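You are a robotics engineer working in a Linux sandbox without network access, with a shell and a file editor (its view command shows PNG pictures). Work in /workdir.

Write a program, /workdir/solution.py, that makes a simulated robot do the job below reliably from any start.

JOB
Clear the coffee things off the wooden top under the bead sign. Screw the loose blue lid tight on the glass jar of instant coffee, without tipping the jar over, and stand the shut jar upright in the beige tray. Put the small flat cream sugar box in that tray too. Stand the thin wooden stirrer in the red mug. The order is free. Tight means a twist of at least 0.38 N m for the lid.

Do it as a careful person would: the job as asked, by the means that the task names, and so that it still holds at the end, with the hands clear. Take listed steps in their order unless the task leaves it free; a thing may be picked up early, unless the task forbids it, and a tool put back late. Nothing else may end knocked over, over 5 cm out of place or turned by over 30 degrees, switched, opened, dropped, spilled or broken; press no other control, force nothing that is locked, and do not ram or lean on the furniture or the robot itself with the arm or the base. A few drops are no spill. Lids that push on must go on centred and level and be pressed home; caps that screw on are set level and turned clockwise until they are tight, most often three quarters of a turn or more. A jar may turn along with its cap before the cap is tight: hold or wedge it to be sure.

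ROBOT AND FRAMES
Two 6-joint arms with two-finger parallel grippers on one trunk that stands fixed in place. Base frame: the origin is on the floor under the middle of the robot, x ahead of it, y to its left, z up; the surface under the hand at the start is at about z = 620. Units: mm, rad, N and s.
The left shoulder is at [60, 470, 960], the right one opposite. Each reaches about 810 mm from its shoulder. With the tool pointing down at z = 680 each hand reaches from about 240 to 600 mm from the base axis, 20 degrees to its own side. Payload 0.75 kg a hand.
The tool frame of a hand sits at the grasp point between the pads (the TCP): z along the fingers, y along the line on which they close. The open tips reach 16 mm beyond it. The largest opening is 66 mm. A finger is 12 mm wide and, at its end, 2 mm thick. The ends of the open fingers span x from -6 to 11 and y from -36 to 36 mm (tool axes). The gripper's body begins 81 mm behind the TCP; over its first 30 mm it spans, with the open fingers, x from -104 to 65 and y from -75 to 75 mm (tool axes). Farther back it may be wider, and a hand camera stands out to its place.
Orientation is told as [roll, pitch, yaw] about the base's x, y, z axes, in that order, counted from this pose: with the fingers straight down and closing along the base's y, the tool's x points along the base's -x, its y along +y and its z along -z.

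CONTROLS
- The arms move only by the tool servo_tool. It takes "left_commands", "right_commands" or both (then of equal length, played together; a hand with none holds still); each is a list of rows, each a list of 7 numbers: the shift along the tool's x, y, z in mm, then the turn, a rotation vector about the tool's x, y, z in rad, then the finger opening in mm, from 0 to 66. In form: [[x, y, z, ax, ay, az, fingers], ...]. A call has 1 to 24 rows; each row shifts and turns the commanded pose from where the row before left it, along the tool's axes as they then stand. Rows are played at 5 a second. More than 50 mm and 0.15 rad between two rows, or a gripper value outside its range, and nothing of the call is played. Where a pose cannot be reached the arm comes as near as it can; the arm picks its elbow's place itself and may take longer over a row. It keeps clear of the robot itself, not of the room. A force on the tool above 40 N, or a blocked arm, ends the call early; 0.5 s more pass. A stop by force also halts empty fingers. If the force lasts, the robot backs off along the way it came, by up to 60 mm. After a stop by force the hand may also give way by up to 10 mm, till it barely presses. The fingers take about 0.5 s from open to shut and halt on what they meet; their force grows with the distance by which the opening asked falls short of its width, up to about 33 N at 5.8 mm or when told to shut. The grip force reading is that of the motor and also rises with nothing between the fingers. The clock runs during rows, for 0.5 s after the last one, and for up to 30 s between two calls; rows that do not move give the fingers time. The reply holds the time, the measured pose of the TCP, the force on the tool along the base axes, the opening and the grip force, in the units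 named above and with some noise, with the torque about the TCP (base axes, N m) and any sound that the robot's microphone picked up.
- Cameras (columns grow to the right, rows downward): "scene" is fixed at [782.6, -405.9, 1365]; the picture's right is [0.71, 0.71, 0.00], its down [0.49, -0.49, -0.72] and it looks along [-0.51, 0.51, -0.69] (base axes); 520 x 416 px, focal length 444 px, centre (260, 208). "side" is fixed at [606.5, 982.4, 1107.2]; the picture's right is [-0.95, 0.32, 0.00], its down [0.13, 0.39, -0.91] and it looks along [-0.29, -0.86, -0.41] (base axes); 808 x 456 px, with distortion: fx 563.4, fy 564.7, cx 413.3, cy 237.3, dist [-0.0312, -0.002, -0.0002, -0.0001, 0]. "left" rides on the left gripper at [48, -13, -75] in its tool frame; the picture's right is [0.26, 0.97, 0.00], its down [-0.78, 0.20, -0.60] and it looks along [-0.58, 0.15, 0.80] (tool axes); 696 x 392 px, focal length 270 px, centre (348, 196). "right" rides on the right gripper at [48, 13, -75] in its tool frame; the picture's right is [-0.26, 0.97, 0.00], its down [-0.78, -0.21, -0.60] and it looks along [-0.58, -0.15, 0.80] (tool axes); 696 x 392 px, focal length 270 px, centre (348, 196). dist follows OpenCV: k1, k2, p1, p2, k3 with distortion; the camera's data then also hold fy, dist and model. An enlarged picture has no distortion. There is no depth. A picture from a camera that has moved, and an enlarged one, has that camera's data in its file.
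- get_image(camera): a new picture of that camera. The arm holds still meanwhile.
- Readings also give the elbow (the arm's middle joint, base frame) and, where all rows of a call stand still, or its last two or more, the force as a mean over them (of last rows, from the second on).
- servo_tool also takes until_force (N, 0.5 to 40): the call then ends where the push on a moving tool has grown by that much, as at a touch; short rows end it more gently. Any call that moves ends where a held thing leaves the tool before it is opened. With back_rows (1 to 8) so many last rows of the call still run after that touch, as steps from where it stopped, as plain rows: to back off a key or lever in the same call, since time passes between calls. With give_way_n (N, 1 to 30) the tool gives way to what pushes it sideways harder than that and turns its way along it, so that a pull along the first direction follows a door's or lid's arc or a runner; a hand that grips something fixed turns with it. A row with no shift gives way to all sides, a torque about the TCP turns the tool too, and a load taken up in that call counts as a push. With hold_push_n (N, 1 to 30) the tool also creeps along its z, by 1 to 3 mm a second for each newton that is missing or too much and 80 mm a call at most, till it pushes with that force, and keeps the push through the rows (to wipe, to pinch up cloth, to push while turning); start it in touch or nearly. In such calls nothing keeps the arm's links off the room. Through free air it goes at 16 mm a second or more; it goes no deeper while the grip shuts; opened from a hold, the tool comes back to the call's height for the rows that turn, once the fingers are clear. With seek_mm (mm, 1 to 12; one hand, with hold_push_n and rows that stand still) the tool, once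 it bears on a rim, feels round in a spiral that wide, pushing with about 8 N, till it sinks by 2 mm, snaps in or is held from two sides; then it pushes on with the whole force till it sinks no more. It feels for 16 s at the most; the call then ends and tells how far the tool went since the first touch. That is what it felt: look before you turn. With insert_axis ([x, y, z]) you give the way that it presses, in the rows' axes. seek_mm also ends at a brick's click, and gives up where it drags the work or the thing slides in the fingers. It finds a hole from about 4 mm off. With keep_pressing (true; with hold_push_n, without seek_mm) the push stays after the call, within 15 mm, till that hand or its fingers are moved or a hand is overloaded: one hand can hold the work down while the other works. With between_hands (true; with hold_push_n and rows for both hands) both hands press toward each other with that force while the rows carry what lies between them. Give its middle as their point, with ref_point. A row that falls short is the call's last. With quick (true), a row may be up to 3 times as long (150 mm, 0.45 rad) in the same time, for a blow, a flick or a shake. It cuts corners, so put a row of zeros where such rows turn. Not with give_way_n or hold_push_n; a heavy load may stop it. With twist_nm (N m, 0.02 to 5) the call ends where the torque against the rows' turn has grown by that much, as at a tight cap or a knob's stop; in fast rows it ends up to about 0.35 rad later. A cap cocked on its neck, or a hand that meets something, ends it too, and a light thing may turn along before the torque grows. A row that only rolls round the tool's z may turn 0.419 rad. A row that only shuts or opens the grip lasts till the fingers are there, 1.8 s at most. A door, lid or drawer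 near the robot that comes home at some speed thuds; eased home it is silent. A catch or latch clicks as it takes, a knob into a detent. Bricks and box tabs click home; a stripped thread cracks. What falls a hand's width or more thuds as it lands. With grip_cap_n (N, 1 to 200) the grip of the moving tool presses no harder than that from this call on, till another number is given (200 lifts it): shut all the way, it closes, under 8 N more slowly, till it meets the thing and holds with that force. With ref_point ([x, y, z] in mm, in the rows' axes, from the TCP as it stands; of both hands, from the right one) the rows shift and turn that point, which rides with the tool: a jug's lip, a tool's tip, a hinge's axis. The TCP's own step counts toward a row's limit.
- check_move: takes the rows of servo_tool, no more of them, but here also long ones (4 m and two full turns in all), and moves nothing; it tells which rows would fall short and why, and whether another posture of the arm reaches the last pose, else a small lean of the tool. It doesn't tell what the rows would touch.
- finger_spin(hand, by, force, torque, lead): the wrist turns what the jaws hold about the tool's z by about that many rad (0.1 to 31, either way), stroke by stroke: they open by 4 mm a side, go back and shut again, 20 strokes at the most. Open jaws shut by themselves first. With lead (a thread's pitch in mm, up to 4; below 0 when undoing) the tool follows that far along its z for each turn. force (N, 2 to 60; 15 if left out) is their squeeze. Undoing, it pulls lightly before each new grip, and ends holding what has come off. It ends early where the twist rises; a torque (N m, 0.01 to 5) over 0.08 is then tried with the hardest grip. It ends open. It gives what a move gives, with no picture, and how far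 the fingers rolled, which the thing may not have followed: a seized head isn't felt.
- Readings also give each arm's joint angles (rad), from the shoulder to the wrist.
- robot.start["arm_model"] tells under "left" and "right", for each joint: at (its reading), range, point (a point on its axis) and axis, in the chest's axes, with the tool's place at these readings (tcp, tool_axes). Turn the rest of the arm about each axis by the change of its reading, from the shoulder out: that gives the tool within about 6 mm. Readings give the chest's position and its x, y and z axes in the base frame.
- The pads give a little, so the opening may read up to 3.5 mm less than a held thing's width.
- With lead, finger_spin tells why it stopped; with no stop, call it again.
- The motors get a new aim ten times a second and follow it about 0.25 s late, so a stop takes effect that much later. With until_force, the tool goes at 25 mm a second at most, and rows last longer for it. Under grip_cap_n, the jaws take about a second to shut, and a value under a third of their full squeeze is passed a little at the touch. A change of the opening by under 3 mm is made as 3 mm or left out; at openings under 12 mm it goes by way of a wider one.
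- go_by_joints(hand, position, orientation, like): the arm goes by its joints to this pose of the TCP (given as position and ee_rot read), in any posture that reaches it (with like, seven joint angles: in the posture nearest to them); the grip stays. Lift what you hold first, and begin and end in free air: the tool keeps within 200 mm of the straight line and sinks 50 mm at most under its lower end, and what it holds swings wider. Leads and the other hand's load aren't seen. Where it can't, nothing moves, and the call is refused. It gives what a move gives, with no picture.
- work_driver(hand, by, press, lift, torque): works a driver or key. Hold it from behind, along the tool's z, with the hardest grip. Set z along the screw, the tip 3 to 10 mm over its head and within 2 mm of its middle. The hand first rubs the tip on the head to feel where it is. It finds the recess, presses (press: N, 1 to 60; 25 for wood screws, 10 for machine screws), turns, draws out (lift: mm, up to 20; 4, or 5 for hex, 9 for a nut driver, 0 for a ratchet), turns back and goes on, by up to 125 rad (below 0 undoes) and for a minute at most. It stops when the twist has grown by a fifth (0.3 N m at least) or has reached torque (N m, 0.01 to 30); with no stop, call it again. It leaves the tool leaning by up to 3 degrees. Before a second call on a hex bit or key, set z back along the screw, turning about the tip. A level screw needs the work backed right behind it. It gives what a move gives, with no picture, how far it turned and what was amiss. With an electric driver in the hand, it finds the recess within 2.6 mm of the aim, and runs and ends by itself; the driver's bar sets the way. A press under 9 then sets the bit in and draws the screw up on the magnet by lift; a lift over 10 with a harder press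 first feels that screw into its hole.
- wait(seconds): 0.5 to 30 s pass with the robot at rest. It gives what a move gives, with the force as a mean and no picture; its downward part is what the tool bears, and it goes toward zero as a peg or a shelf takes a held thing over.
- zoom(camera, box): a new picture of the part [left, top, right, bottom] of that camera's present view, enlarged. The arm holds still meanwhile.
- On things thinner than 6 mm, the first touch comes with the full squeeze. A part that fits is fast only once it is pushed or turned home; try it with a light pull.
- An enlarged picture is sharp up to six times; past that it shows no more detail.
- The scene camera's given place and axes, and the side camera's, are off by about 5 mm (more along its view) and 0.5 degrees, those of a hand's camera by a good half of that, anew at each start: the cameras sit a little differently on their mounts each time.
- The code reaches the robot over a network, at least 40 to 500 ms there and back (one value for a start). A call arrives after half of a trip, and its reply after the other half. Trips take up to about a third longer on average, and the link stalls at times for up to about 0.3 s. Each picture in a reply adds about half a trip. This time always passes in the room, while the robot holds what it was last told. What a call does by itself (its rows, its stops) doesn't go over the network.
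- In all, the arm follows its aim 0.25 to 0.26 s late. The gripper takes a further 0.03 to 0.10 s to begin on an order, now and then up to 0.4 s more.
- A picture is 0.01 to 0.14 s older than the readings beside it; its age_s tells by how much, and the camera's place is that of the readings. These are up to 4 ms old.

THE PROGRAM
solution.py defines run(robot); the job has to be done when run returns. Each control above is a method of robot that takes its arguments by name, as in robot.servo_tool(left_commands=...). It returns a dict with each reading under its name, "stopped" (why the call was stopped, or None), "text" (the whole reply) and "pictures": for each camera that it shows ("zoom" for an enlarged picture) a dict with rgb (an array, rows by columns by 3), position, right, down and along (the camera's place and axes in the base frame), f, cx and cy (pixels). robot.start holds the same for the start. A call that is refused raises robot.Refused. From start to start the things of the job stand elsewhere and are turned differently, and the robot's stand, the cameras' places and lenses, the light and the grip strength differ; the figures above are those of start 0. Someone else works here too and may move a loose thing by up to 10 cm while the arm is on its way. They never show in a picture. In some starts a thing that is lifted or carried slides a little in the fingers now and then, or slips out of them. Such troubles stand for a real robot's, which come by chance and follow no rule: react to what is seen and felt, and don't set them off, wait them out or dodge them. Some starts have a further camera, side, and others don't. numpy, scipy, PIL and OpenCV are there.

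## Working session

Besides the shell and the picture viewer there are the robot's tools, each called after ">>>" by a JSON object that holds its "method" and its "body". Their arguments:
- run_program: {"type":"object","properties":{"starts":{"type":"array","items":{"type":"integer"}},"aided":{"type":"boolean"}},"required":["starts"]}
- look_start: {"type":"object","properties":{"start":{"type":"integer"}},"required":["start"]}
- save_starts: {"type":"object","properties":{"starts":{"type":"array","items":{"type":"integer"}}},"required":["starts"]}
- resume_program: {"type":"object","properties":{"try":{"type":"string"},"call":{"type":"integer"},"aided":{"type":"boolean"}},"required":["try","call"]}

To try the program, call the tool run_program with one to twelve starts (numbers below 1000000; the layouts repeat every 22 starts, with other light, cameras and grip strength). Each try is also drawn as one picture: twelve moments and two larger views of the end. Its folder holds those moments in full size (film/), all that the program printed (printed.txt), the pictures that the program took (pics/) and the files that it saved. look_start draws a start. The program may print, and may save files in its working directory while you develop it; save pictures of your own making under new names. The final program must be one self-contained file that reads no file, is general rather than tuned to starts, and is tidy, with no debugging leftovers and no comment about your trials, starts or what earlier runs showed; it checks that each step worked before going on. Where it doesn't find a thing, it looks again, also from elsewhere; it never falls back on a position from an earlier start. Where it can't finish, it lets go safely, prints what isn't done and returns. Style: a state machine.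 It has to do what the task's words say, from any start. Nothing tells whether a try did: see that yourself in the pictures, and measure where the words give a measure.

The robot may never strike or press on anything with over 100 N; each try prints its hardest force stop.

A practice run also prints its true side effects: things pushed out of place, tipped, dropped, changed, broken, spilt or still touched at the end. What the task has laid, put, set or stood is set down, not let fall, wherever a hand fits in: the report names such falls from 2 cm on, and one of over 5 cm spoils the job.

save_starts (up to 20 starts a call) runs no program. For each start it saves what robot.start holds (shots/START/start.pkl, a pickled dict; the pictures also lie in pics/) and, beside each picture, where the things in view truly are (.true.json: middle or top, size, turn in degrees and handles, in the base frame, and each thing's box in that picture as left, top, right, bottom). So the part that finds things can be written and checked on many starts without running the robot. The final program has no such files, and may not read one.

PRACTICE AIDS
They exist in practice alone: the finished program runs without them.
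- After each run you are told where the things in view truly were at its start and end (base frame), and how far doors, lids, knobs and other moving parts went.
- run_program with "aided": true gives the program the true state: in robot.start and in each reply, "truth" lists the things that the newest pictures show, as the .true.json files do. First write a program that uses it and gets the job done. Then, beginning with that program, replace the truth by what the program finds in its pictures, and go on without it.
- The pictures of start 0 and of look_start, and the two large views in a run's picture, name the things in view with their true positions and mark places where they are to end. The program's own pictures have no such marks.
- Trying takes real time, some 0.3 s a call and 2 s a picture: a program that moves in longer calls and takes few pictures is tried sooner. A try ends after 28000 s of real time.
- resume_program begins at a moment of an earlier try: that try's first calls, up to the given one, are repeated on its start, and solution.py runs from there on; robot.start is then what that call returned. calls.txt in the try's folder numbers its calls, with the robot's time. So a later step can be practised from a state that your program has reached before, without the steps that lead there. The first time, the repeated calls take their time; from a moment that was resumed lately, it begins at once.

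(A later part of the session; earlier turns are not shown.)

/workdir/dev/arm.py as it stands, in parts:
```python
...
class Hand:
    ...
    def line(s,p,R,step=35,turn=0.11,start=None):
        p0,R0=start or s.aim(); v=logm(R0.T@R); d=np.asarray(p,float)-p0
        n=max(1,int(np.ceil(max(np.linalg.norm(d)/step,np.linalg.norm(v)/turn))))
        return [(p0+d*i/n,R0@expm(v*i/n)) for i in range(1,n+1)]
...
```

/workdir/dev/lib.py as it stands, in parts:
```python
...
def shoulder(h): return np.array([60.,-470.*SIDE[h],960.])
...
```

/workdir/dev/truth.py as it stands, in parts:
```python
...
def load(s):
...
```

```bash
cd /workdir; ls; ls dev; wc -l dev/*.py; cat dev/lib.py
```

```text
dev
pics
runs
shots
solution.py
start0
__pycache__
arm.py
calib.py
fit.py
fit2.py
last.sh
lib.py
m_scene0.png
m_scene1.png
mont.py
plot.py
sfm.py
t.png
truth.py
   96 dev/arm.py
   80 dev/calib.py
   38 dev/fit.py
   21 dev/fit2.py
   58 dev/lib.py
   13 dev/mont.py
   16 dev/plot.py
   70 dev/sfm.py
    9 dev/truth.py
  401 total
import numpy as np, pickle
from scipy.spatial.transform import Rotation as Rot
def Rx(a): c,s=np.cos(a),np.sin(a); return np.array([[1,0,0],[0,c,-s],[0,s,c]])
def Ry(a): c,s=np.cos(a),np.sin(a); return np.array([[c,0,s],[0,1,0],[-s,0,c]])
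def Rz(a): c,s=np.cos(a),np.sin(a); return np.array([[c,-s,0],[s,c,0],[0,0,1]])
def expm(v): return Rot.from_rotvec(v).as_matrix()
def logm(R): return Rot.from_matrix(R).as_rotvec()
DOWN=np.diag([-1.,1,-1])
def rpy(r,p,y): return Rz(y)@Ry(p)@Rx(r)@DOWN
TOOL=np.array([[0,0,1.],[0,1,0],[-1,0,0]])
SIDE={'left':-1,'right':1}
L1=np.hypot(60,300); A1=np.arctan2(60,300); L2=300.; L3=199.7
def shoulder(h): return np.array([60.,-470.*SIDE[h],960.])
def fk(h,q,full=False):
    s=SIDE[h]
    R1=Rz(s*q[0]); R2=R1@Ry(q[1]); e=shoulder(h)+R2@[60,0,300]
    R3=R2@Ry(q[2]-np.pi/2); w=e+R3@[L2,0,0]
    R4=R3@Rx(s*q[3]); R5=R4@Ry(q[4]); R6=R5@Rx(s*q[5])
    p=w+R6@[L3,0,0]
    if full:
        return p,R6@TOOL,np.array([shoulder(h),shoulder(h),e,w,w,w]),np.array([s*R1[:,2],R2[:,1],R3[:,1],s*R4[:,0],R5[:,1],s*R6[:,0]])
    return p,R6@TOOL
def wrap(a): return (a+np.pi)%(2*np.pi)-np.pi
def ik(h,p,R,near=None):
    s=SIDE[h]; w=np.asarray(p)-L3*R[:,2]-shoulder(h)
    psi=np.arctan2(w[1],w[0]); r=np.hypot(w[0],w[1]); d=np.hypot(r,w[2])
    c=(d*d-L1*L1-L2*L2)/(2*L1*L2)
    if abs(c)>1: return None
    b=np.arccos(c); a=np.arctan2(r,w[2])-np.arctan2(L2*np.sin(b),L1+L2*c)
    q2=a-A1; q3=b+A1
    M=(Rz(psi)@Ry(q2+q3-np.pi/2)).T@R@TOOL.T
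    q5=np.arccos(np.clip(M[0,0],-1,1)); q4=np.arctan2(M[1,0],-M[2,0]); q6=np.arctan2(M[0,1],M[0,2])
    A=np.array([s*psi,q2,q3,s*q4,q5,s*q6]); B=np.array([s*psi,q2,q3,wrap(s*q4+np.pi),-q5,wrap(s*q6+np.pi)])
    ref=0 if near is None else near[3]
    return A if abs(A[3]-ref)<=abs(B[3]-ref) else B
def joints(r,h): return np.delete(np.array(r[h+'_joint angles'],float),2)
def pose(r,h): return np.array(r[h+'_position'],float), rpy(*r[h+'_ee_rot'])
class Arm:
    def __init__(s,robot,h):
        s.robot=robot; s.h=h; s.r=robot.start; s.p,s.R=pose(s.r,h); s.g=66.
    def rows(s,p,R,step=40,turn=0.13,n=None):
        v=logm(s.R.T@R); d=np.asarray(p,float)-s.p
        n=n or max(1,int(np.ceil(max(np.linalg.norm(d)/step,np.linalg.norm(v)/turn))))
        out=[]
        for i in range(n):
            Ri=s.R@expm(v*i/n)
            out.append([*(Ri.T@d/n),*(v/n),s.g])
        return [[float(x) for x in r] for r in out]
    def go(s,p,R,step=40,turn=0.13,hold=0,**kw):
        rows=s.rows(p,R,step,turn)+[[0,0,0,0,0,0,s.g]]*hold
        s.p,s.R=np.array(p,float),R
        for i in range(0,len(rows),24):
            s.r=s.robot.servo_tool(**{s.h+'_commands':rows[i:i+24]},**kw)
            if s.r['stopped']:
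                print('STOP',s.h,s.r['stopped']); s.p,s.R=pose(s.r,s.h); break
        return s.r
    def grip(s,g,n=1,**kw):
        s.g=float(g); s.r=s.robot.servo_tool(**{s.h+'_commands':[[0,0,0,0,0,0,s.g]]*n},**kw); return s.r
```

```bash
cd /workdir; cat dev/arm.py; echo ------; cat dev/calib.py
```

```text
from lib import *
np.set_printoptions(precision=3,suppress=True,linewidth=200)
def upright(h,p,roll=0.,lean=0.):
    d=np.asarray(p,float)-shoulder(h); return Rz(np.arctan2(d[1],d[0]))@Ry(-lean)@Rz(roll)@DOWN
def tf(R): return np.degrees(np.arccos(-R[2,2])).round(2)
class Hand:
    def __init__(s,robot,h,off):
        s.robot=robot; s.h=h; s.off=np.array(off,float); s.r=robot.start; s.g=66.
        s.cmd=pose(s.r,h); s.u=np.zeros(6); s.bias=np.zeros((2,6)); s.log=[]
        import os
        src=os.environ.get('X') or getattr(Hand,'src',None)
        if src and s.r['time_s']>0 and os.path.exists(f'/workdir/runs/{src}/{h}.pkl'):
            s.log=[l for l in pickle.load(open(f'/workdir/runs/{src}/{h}.pkl','rb')) if l[0]<=s.r['time_s']+.01]
            if s.log: _,s.cmd,s.u,s.bias,s.g,_=s.log[-1]; s.save()
    def save(s):
        s.log.append((s.r['time_s'],s.cmd,s.u.copy(),s.bias.copy(),s.g,{k:v for k,v in s.r.items() if k not in('pictures','truth')})); pickle.dump(s.log,open(s.h+'.pkl','wb'))
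    def q(s): return ik(s.h,*pose(s.r,s.h),joints(s.r,s.h))+s.off
    def pose(s): return fk(s.h,s.q())
    def show(s,tag=''):
        p,R=s.pose(); h=s.h; r=s.r
        print(tag,h,'t',r['time_s'],p.round(1),'z',R[:,2].round(3),'q6 %.2f'%s.q()[5],'F',r[h+'_force'],'T',r[h+'_ft_torque'],'w',r[h+'_grip_width'],r[h+'_grip_force'],r['stopped'] or '',[l for l in r['text'].split('\n') if not l.startswith(('time','left','right','chest'))])
    def band(s,q):
        p,R,P,A=fk(s.h,q,True); reach=np.hypot(*(P[3]-P[0])[:2])
        return np.array([[-.0025,.002+(reach-330)*2e-5,-.003,-.002,-.004,-.003],[.0025,.033+(reach-330)*5e-5,.011,.002,.005,.003]])+s.bias
    def sync(s,p,R):
        q=ik(s.h,p,R)-s.off; pc,Rc=fk(s.h,q)
        s.r=s.robot.go_by_joints(hand=s.h,position=pc.tolist(),orientation=Rot.from_matrix(Rc@DOWN).as_euler('xyz').tolist(),like=np.insert(q,2,0).tolist())
        s.cmd=(pc,Rc); s.u=q-(s.q()-s.off); s.save()
    def play(s,poses,hold=0,**kw):
        rows=[]
        for p,R in poses:
            d=p-s.cmd[0]; v=logm(s.cmd[1].T@R); n=max(1,int(np.ceil(max(np.linalg.norm(d)/49,np.linalg.norm(v)/.148))))
            for i in range(n): rows.append([*map(float,(s.cmd[1]@expm(v*i/n)).T@d/n),*map(float,v/n),s.g])
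            s.cmd=(p,R)
        rows+=[[0,0,0,0,0,0,s.g]]*hold
        for i in range(0,len(rows),24):
            s.r=s.robot.servo_tool(**{s.h+'_commands':rows[i:i+24]},**kw)
            if s.r['stopped']:
                s.cmd=pose(s.r,s.h); s.u[:]=0; break
        s.save(); return s.r
    def aim(s): return fk(s.h,ik(s.h,*s.cmd,joints(s.r,s.h))-s.u+s.off-s.press(s.q()))
    def line(s,p,R,step=35,turn=0.11,start=None):
        p0,R0=start or s.aim(); v=logm(R0.T@R); d=np.asarray(p,float)-p0
        n=max(1,int(np.ceil(max(np.linalg.norm(d)/step,np.linalg.norm(v)/turn))))
        return [(p0+d*i/n,R0@expm(v*i/n)) for i in range(1,n+1)]
    def follow(s,path,hold=0,tol=0.0007,learn=True,**kw):
        q=s.q(); out=[]; s.dir=np.zeros(6)
        for p,R in path:
            qn=ik(s.h,p,R,q); b=s.band(qn); e=qn-q
            s.u=np.where(e>tol,-b[0],np.where(e<-tol,-b[1],s.u)); s.dir=np.where(np.abs(e)>tol,np.sign(e),s.dir); q=np.where(np.abs(e)>tol,qn,q)
            out.append(fk(s.h,qn-s.off+s.u+s.press(qn)))
        s.target=qn
        s.play(out,hold,**kw)
        if learn and not s.r['stopped']:
            e=s.q()-s.target
            for k,sg in enumerate([1,-1]): s.bias[k]=np.clip(s.bias[k]+np.where(s.dir==sg,np.clip(e,-.006,.006)*.5,0),-.008,.008)
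        return s.r
    load=0.
    K=np.array([43,265,227,10.4,37,10.4])
    def press(s,q):
        p,R,P,A=fk(s.h,q,True); return np.cross(A,p-P)@[0,0,-s.load/1e3]/s.K
    def go(s,p,R,step=35,turn=0.11,**kw): return s.follow(s.line(p,R,step,turn),**kw)
    def settle(s,p,R,tol=(1,1,1),n=6,verbose=False):
        for i in range(n):
            s.go(p,R,hold=1)
            pm,Rm=s.pose(); er=R.T@(pm-p)
            if verbose: print('   settle',er.round(2),((s.q()-s.target)*1000).round(1))
            if (np.abs(er)<tol).all(): break
    def grip(s,g,n=1,**kw):
        s.g=float(g); return s.play([],n,**kw)
def proj(p,X):
    d=np.array(X)-p['position']
    return p['cx']+p['f']*d@p['right']/(d@p['along']), p['cy']+p['f']*d@p['down']/(d@p['along'])
def peek(robot,X,w=60,cams=('scene','side')):
    for cam in cams:
        p=robot.start['pictures'].get(cam) or robot.get_image(camera=cam)['pictures'][cam]; u,v=proj(p,X); k=w*p['f']/np.linalg.norm(X-p['position'])
        H,W=p['rgb'].shape[:2]
        r=robot.zoom(camera=cam,box=[int(max(0,u-k)),int(max(0,v-k)),int(min(W,u+k)),int(min(H,v+k))])
    return r
def things(r): return {t['name']:t for t in r.get('truth',[]) if 'centre' in t}
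OFF={(0,'right'):[0,0,0,.036,-.006,-.023],(0,'left'):[0,.003,.001,.022,.013,-.052],(1,'right'):[0,-.002,.001,.025,-.009,.028],(1,'left'):[0,-.002,.004,.051,.047,.044]}
OFF={(0,'left'):np.array([-13.1,-2.7,2.4,21,13.4,-50.5])/1e3,(0,'right'):np.array([-6.1,-1.5,-1,35,-4.3,-22.4])/1e3,(1,'left'):np.array([-27,-5.2,4.2,49.8,47.8,47.1])/1e3,(1,'right'):np.array([3.6,-4.5,3,24.4,-9,27.3])/1e3}

def lidtruth(robot,h):
    r=robot.get_image(camera=h.h); t=things(r)
    print('     ',*[(n[-3:],t[n]['centre'],t[n]['yaw'],t[n]['tilt']) for n in ('lid','coffee jar') if n in t])
    return t
def brief(h,tag=''):
    p,R=h.pose(); r=h.r; n=h.h
    print(tag,p.round(1),R[:2,2].round(3),'q6 %.2f'%h.q()[5],'F',r[n+'_force'],'T',r[n+'_ft_torque'],r[n+'_grip_width'],r['stopped'] or '',*[l for l in r['text'].split('\n') if not l.startswith(('time','left','right','chest'))])
def turn(h,c,R,a0,a1,load,z,step=.12,hold=2,**kw):
    out=[]
    for a in np.linspace(a0,a1,int(abs(a1-a0)/step)+2)[1:]:
        q=ik(h.h,c+[0,0,z],R@Rz(a)); h.load=load; u=h.u.copy(); u[5]=0
        out.append(fk(h.h,q-h.off+u+h.press(q)))
    h.play(out,hold=hold,**kw); brief(h,'%.1f %d'%(a1,load))
------
from lib import *
import cv2, time
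from scipy.optimize import least_squares
np.set_printoptions(precision=3,suppress=True,linewidth=200)
def camR(c):
    R=np.array([c['right'],c['down'],c['along']]).T; u,_,v=np.linalg.svd(R); return u@v
def mount0(start,h):
    p,R=pose(start,h); c=start['pictures'][h]
    return np.array([48,13*SIDE[h],-75.]),R.T@camR(c)
def finger_mask(pics):
    v=np.percentile([cv2.GaussianBlur(p['rgb'].max(2),(0,0),1.5) for p in pics],70,axis=0)
    return v<80
def feats(p,mask):
    g=cv2.cvtColor(p['rgb'],cv2.COLOR_RGB2GRAY)
    k,d=cv2.SIFT_create(1500,contrastThreshold=0.004,enable_precise_upscale=True).detectAndCompute(g,mask)
    d=np.sqrt(d/d.sum(1,keepdims=True))
    uv=(np.array([x.pt for x in k])+0.5-[p['cx'],p['cy']])/p['f']; r=np.c_[uv,np.ones(len(uv))]
    return r/np.linalg.norm(r,axis=1)[:,None],d
def best(S,ratio):
    i=np.arange(len(S)); b=S.argmax(1); s1=S[i,b]; back=S.argmax(0); S[i,b]=0; s2=S.max(1)
    ok=(1-s1<ratio**2*(1-s2))&(back[b]==i)&(s1>0.9)
    return i[ok],b[ok]
def calibrate(start,views,verbose=True,plane=True):
    hs=['left','right']; M={h:mount0(start,h) for h in hs}
    masks={h:cv2.erode((~finger_mask([p for g,p in views if g==h])).astype(np.uint8),np.ones((11,11))) for h in hs}
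    Q=[]; F=[]
    for h,p in views:
        R=camR(p)@M[h][1].T; Q.append(ik(h,p['position']-R@M[h][0],R)); F.append(feats(p,masks[h]))
    sig=np.r_[np.tile([.025,.008,.008,.04,.04,.04,3,3,3,.005,.005,.005],2),3]
    def cams(x):
        C=[];Rs=[]
        for (h,_),q in zip(views,Q):
            y=x[12*hs.index(h):]; p,R=fk(h,q+y[:6]); C.append(p+R@(M[h][0]+y[6:9])); Rs.append(R@expm(y[9:12])@M[h][1])
        return np.array(C),np.array(Rs)
    def match(x,gate,ratio):
        C,R=cams(x); out=[]
        for i in range(len(views)):
            for j in range(i):
                a=F[i][0]@R[i].T; b=F[j][0]@R[j].T; t=C[j]-C[i]; t/=np.linalg.norm(t)
                n=np.cross(t,a); n/=np.linalg.norm(n,axis=1)[:,None]
                S=F[i][1]@F[j][1].T
                S*=(np.abs(n.astype(np.float32)@b.T.astype(np.float32))<gate)
                S*=((a@t)[:,None]>(b@t)[None]-gate)
                u,v=best(S,ratio)
                out.append(np.c_[np.full(len(u),i),np.full(len(u),j),F[i][0][u],F[j][0][v]])
        m=np.vstack(out); return m[:,0].astype(int),m[:,1].astype(int),m[:,2:5],m[:,5:]
    level=[620.]
    def errs(x,m):
        C,R=cams(x); i,j,a,b=m; a=np.einsum('nij,nj->ni',R[i],a); b=np.einsum('nij,nj->ni',R[j],b); t=C[j]-C[i]
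        na,nb=np.cross(t,a),np.cross(t,b); la,lb=np.linalg.norm(na,axis=1),np.linalg.norm(nb,axis=1)
        e=(na*b).sum(1)/np.hypot(la,lb)
        z=level[0]; X=C[i]+a*((z-C[i,2])/np.minimum(a[:,2],-.05))[:,None]; Y=C[j]+b*((z-C[j,2])/np.minimum(b[:,2],-.05))[:,None]
        X=(X+Y)/2; da=X-C[i]; db=X-C[j]; da/=np.linalg.norm(da,axis=1)[:,None]; db/=np.linalg.norm(db,axis=1)[:,None]
        g=(np.arccos((da*db).sum(1))-np.arccos((a*b).sum(1)))/2**.5
        return e*270,g*270
    def solve(x,m,scales,flat):
        for sc in scales:
            level[0]=0.; g0=errs(x,m)[1]; level[0]=620.; g1=errs(x,m)[1]; level[0]=np.where(np.abs(g0)<np.abs(g1),0.,620.)
            e,g=errs(x,m); we=1/(1+(e/sc)**2); wg=we/(1+(g/sc)**2)*flat
            f=lambda x:np.concatenate([r*w for r,w in zip(errs(x,m),(we,wg))])/max(.5,sc/2)
            r=f(x); J=np.array([(f(x+d)-r)/1e-3 for d in np.diag(sig*1e-3)]).T
            Hs=J.T@J+np.eye(25); x=x-sig*np.linalg.solve(Hs,J.T@r+x/sig)
        return x,np.sqrt(np.diag(np.linalg.inv(Hs)))*sig
    x=np.zeros(25); t=time.process_time()
    m=match(x,.25,.75); x,sd=solve(x,m,[20,15,10,7,5,4,3,2,2,1.5,1,1],0)
    e,g=errs(x,m)
    if verbose: print('first',len(e),(np.abs(e)<1).sum(),time.process_time()-t)
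    level[0]=620.
    m=match(x,.012,.8); x,sd=solve(x,m,[2,1.5,1,1,.7,.7,.5,.5,.5,.5],plane)
    e,g=errs(x,m); ok=np.abs(e)<.7; hand=np.array([hs.index(h) for h,_ in views])
    if verbose:
        print('second',len(e),np.bincount(hand[m[0][ok]]+hand[m[1][ok]]),np.bincount((hand[m[0]]+hand[m[1]])[ok&(np.abs(g)<.7)]),np.median(np.abs(e[ok])),time.process_time()-t)
        for k in range(2): print(hs[k],x[12*k:12*k+6]*1e3,x[12*k+6:12*k+9],x[12*k+9:12*k+12]*1e3,'sd',sd[12*k:12*k+6]*1e3,sd[12*k+6:12*k+9])
        print('table',x[24],sd[24])
    calibrate.m=[a[ok] for a in m]
    return x,cams(x),M
if __name__=='__main__':
    for run in sys.argv[1:] if (sys:=__import__('sys')) else []:
        D=pickle.load(open(f'{run}/log.pkl','rb')); V=[(l['h'],l['pic']) for l in D['log']]
        print(run); calibrate(D['start'],V)
```

```bash
cd /workdir; cat solution.py; ls runs | tail -50; cat dev/truth.py dev/mont.py dev/last.sh
```

```text
import sys; sys.path.insert(0,'/workdir/dev')
from arm import *
Hand.src='025_start0'
def run(robot):
    h=Hand(robot,'left',OFF[0,'left'])
    c=np.array([320,171,0.]); R=upright(h.h,c,roll=2.6)
    turn(h,c,R,0,.8,10,783.5); lidtruth(robot,h); u=h.u.copy(); u[5]=0
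    for load,tw in ((28,.3),(28,.4),(28,.5),(28,.6),(28,.7),(15,.3),(15,.4),(15,.5)):
        z=h.pose()[0][2]; a=2.6-h.q()[5]; out=[]
        for l,da in ((load/2,0),(load,0),(load,.04),(load,.08),(load,.12),(load,.16),(load,.2),(load,.24)):
            q=ik(h.h,c+[0,0,z],R@Rz(a+da)); h.load=l; out.append(fk(h.h,q-h.off+u+h.press(q)))
        h.play(out,twist_nm=tw); print(load,tw,h.pose()[0].round(1),'da %.3f'%(2.6-h.q()[5]-a),h.r['left_force'],h.r['left_ft_torque'],(h.r['stopped'] or '')[:110],end=''); t=lidtruth(robot,h)
        h.load=0; q=ik(h.h,c+[0,0,h.pose()[0][2]],R@Rz(2.6-h.q()[5])); h.play([fk(h.h,q-h.off+u)])
    print(t['lid'],t['coffee jar'])
003_start0
004_start0
005_start0
005_start1
006_start1
006_start2
007_start1
008_start1
009_start0
009_start1
009_start17
010_start1
011_start1
011_start4
012_start1
013_start1
014_start0
015_start0
016_start0
017_start0
018_start0
019_start0
020_start0
021_start0
022_start0
023_start0
024_start0
025_start0
026_start0
027_start0
028_start0
029_start0
030_start0
031_start0
032_start0
033_start0
import json,glob,pickle,numpy as np
def load(s):
    d=pickle.load(open(f'/workdir/shots/{s}/start.pkl','rb'))
    T={}
    for f in glob.glob(f'/workdir/shots/{s}/pics/*.true.json'):
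        for t in json.load(open(f))['things']:
            n=t['name']+('_top' if 'top' in t else '')
            T[n]=t
    return d,T
import sys,glob
from PIL import Image, ImageDraw
# usage: mont.py out cols width files...
out,cols,w=sys.argv[1],int(sys.argv[2]),int(sys.argv[3]); fs=sys.argv[4:]
if not fs: Image.new('RGB',(8,8)).save(out); print('no pictures'); sys.exit()
ims=[Image.open(f).convert('RGB') for f in fs]; ims=[i.resize((w,int(i.height*w/i.width)),Image.LANCZOS) for i in ims]
rows=[ims[i:i+cols] for i in range(0,len(ims),cols)]
M=Image.new('RGB',(w*cols,sum(max(i.height for i in r) for r in rows))); y=0; k=0
for r in rows:
    for j,i in enumerate(r):
        ImageDraw.Draw(i).text((3,3),'/'.join(fs[k].split('/')[-3::2]),fill=(255,255,0)); M.paste(i,(j*w,y)); k+=1
    y+=max(i.height for i in r)
M.save(out)
#!/bin/bash
# last.sh cols width : montage of the newest run's own pictures
cd /workdir; R=$(ls -dt runs/* | head -1); python3 dev/mont.py dev/t.png $1 $2 $(ls $R/pics/*.png | grep -v /000_ | tail -n ${3:-99})
```

```bash
cd /workdir; python3 dev/mont.py dev/t.png 2 700 start0/pics/000_scene.png start0/pics/000_side.png start0/pics/000_left.png start0/pics/000_right.png; cat runs/009_start0/solution.py | head -50; cat runs/021_start0/solution.py
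```

```text
import sys; sys.path.insert(0,'/workdir/dev')
from arm import *
# x, outward y, z, roll, pitch, yaw for the right hand; mirrored for the left
VIEWS=[(340,260,960,0,0,0),(300,170,1000,.15,.2,.45),(460,190,960,0,-.1,-.1),(420,150,900,-.2,.15,-.7),(330,340,900,.25,-.3,-.5),(470,330,1010,.35,.3,.5),(360,250,890,-.15,-.15,1.1),(300,330,1000,.1,-.2,.3)]
def run(robot):
    log=[]
    H={h:Hand(robot,h,np.zeros(6)) for h in ['left','right']}
    for k,(x,y,z,r,p,w) in enumerate(VIEWS):
        for h in ['left','right']:
            s=SIDE[h]; P=np.array([x,40-s*y,z],float); R=rpy(s*r,p,s*w)
            if k==0: H[h].sync(P,R)
            else: H[h].go(P,R,hold=1)
        for h in ['left','right']:
            im=robot.get_image(camera=h)
            log.append(dict(h=h,pic=im['pictures'][h],r=H['right'].r,truth=im.get('truth')))
    pickle.dump(dict(start=robot.start,log=log),open('log.pkl','wb'))
import sys; sys.path.insert(0,'/workdir/dev')
from arm import *
def run(robot):
    h=Hand(robot,'left',OFF[0,'left']); h.g=0.
    jar=np.array([256,176,783.]); U=upright(h.h,jar); R=upright(h.h,jar,roll=2.3)
    h.sync(h.pose()[0]+[0,0,30],h.pose()[1])
    mouth=np.array([0.1,-.9,22.5])
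    def at(c,tilt,e,low):
        Rt=U@Rx(tilt)@U.T@R; return c+U@[0,e,low-30*np.sin(tilt)]-Rt@mouth,Rt
    h.go(*at(jar,0,0,-40))
    for err in ([0,0],[2,0],[-2,0],[0,2],[0,-2],[3,2],[-3,-2],[3,-2],[-3,2]):
        c=jar+U@[*err,0]; print('err',err)
        h.settle(*at(c,.25,7,-3),tol=(1,1,1.5),n=4)
        h.follow([at(c,.25,7,z) for z in (0,3,5)],learn=False)
        h.follow([at(c,.25,7-11*t,5) for t in np.linspace(0,1,6)]+[at(c,.25*(1-t),-4,5+2*t) for t in np.linspace(0,1,8)],learn=False); brief(h,' lv')
        h.follow([at(c,0,e,z) for e,z in ((-2,8),(0,10),(0,12))],learn=False); brief(h,' dn'); lidtruth(robot,h)
        h.go(*at(jar,0,0,-12),step=8)
```

View /workdir/dev/t.png

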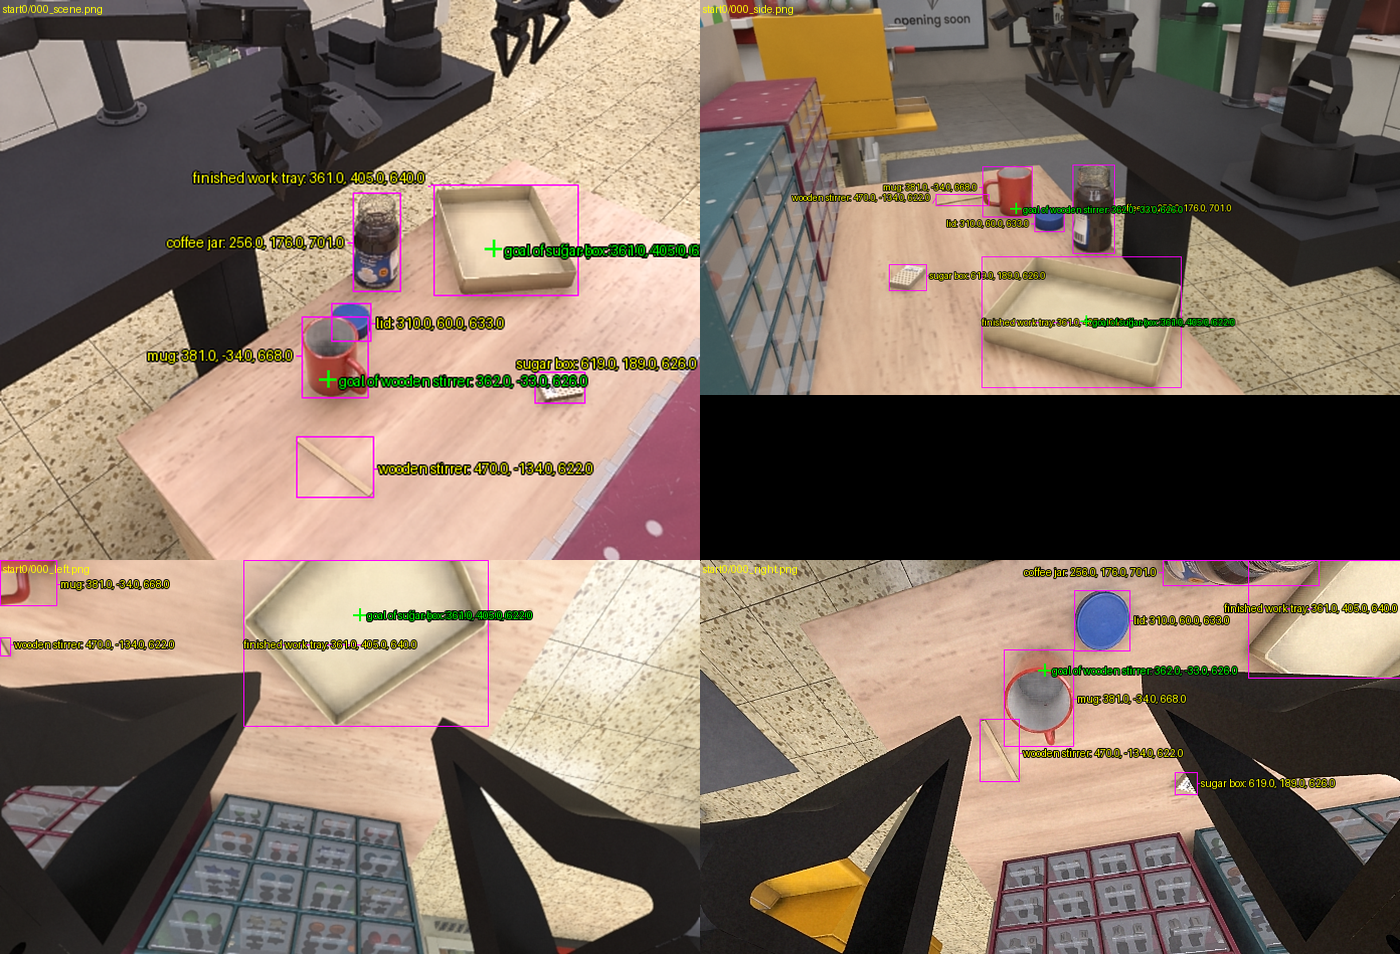

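```bash
cd /workdir; cat > dev/layouts.py <<'EOF'
import sys; sys.path.insert(0,'/workdir/dev')
import numpy as np, cv2
from truth import load
from lib import *
k=0.36
tiles=[]
for s in range(22):
    d,T=load(s)
    im=np.full((int(640*k),int(1150*k),3),255,np.uint8)
    P=lambda x,y:(int((620-y)*k),int((790-x)*k))
    for h,c in (('left',(255,150,150)),('right',(150,150,255))):
        sh=shoulder(h); cv2.circle(im,P(*sh[:2]),int(555*k),c,1)
    cv2.line(im,P(178,600),P(178,-600),(0,0,0),1)
    def rect(t,col):
        c=np.array(t['centre'][:2]); a=np.radians(t['yaw']); R=np.array([[np.cos(a),-np.sin(a)],[np.sin(a),np.cos(a)]])
        w=np.array(t['size'][:2])/2
        pts=[P(*(c+R@(w*sg))) for sg in ([1,1],[1,-1],[-1,-1],[-1,1])]
        cv2.polylines(im,[np.array(pts)],True,col,1)
    for n,t in T.items():
        if n=='coffee jar': cv2.circle(im,P(*t['centre'][:2]),int(40*k),(30,30,30),-1)
        elif n=='lid': cv2.circle(im,P(*t['centre'][:2]),int(32*k),(255,0,0),-1)
        elif n=='mug': rect(t,(0,0,255))
        elif n=='wooden stirrer': rect(t,(0,120,160))
        elif n=='sugar box': rect(t,(0,160,0))
        elif n=='finished work tray': rect(t,(100,100,100))
    cv2.putText(im,str(s),(5,15),0,.5,(0,0,0))
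    tiles.append(im)
    if s==0: print(T)
tiles+=[tiles[0]*0]*2
cv2.imwrite('dev/t.png',np.vstack([np.hstack(tiles[i:i+4]) for i in range(0,24,4)]))
EOF
python3 dev/layouts.py
```

```text
{'coffee jar': {'name': 'coffee jar', 'centre': [256.0, 176.0, 701.0], 'size': [80.0, 80.0, 163.0], 'yaw': 21.0, 'tilt': 0, 'foot_top_z': [620.0, 783.0]}, 'wooden stirrer': {'name': 'wooden stirrer', 'centre': [470.0, -134.0, 622.0], 'size': [130.0, 10.0, 4.0], 'yaw': -174.0, 'tilt': 0, 'foot_top_z': [620.0, 624.0], 'box': [0, 77, 10, 95]}, 'staff mug0_top': {'name': 'staff mug0', 'top': [362.0, -33.0, 626.0], 'size': [51.0, 51.0], 'yaw': -2.0}, 'finished work tray_top': {'name': 'finished work tray', 'top': [361.0, 405.0, 622.0], 'size': [244.0, 184.0], 'yaw': -40.0}, 'sugar box': {'name': 'sugar box', 'centre': [619.0, 189.0, 626.0], 'size': [40.0, 60.0, 12.0], 'yaw': -34.0, 'tilt': 0, 'foot_top_z': [620.0, 632.0]}, 'mug': {'name': 'mug', 'centre': [381.0, -34.0, 668.0], 'size': [117.0, 78.0, 95.0], 'yaw': -2.0, 'tilt': 0, 'foot_top_z': [620.0, 715.0], 'handles': [[432.0, -35.0, 674.0]], 'box': [0, 0, 56, 45]}, 'lid': {'name': 'lid', 'centre': [310.0, 60.0, 633.0], 'size': [66.0, 65.0, 26.0], 'yaw': -90.0, 'tilt': 0, 'foot_top_z': [620.0, 646.0]}, 'finished work tray': {'name': 'finished work tray', 'centre': [361.0, 405.0, 640.0], 'size': [260.0, 200.0, 40.0], 'yaw': -40.0, 'tilt': 0, 'foot_top_z': [620.0, 660.0], 'box': [242, 0, 485, 165]}}
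```

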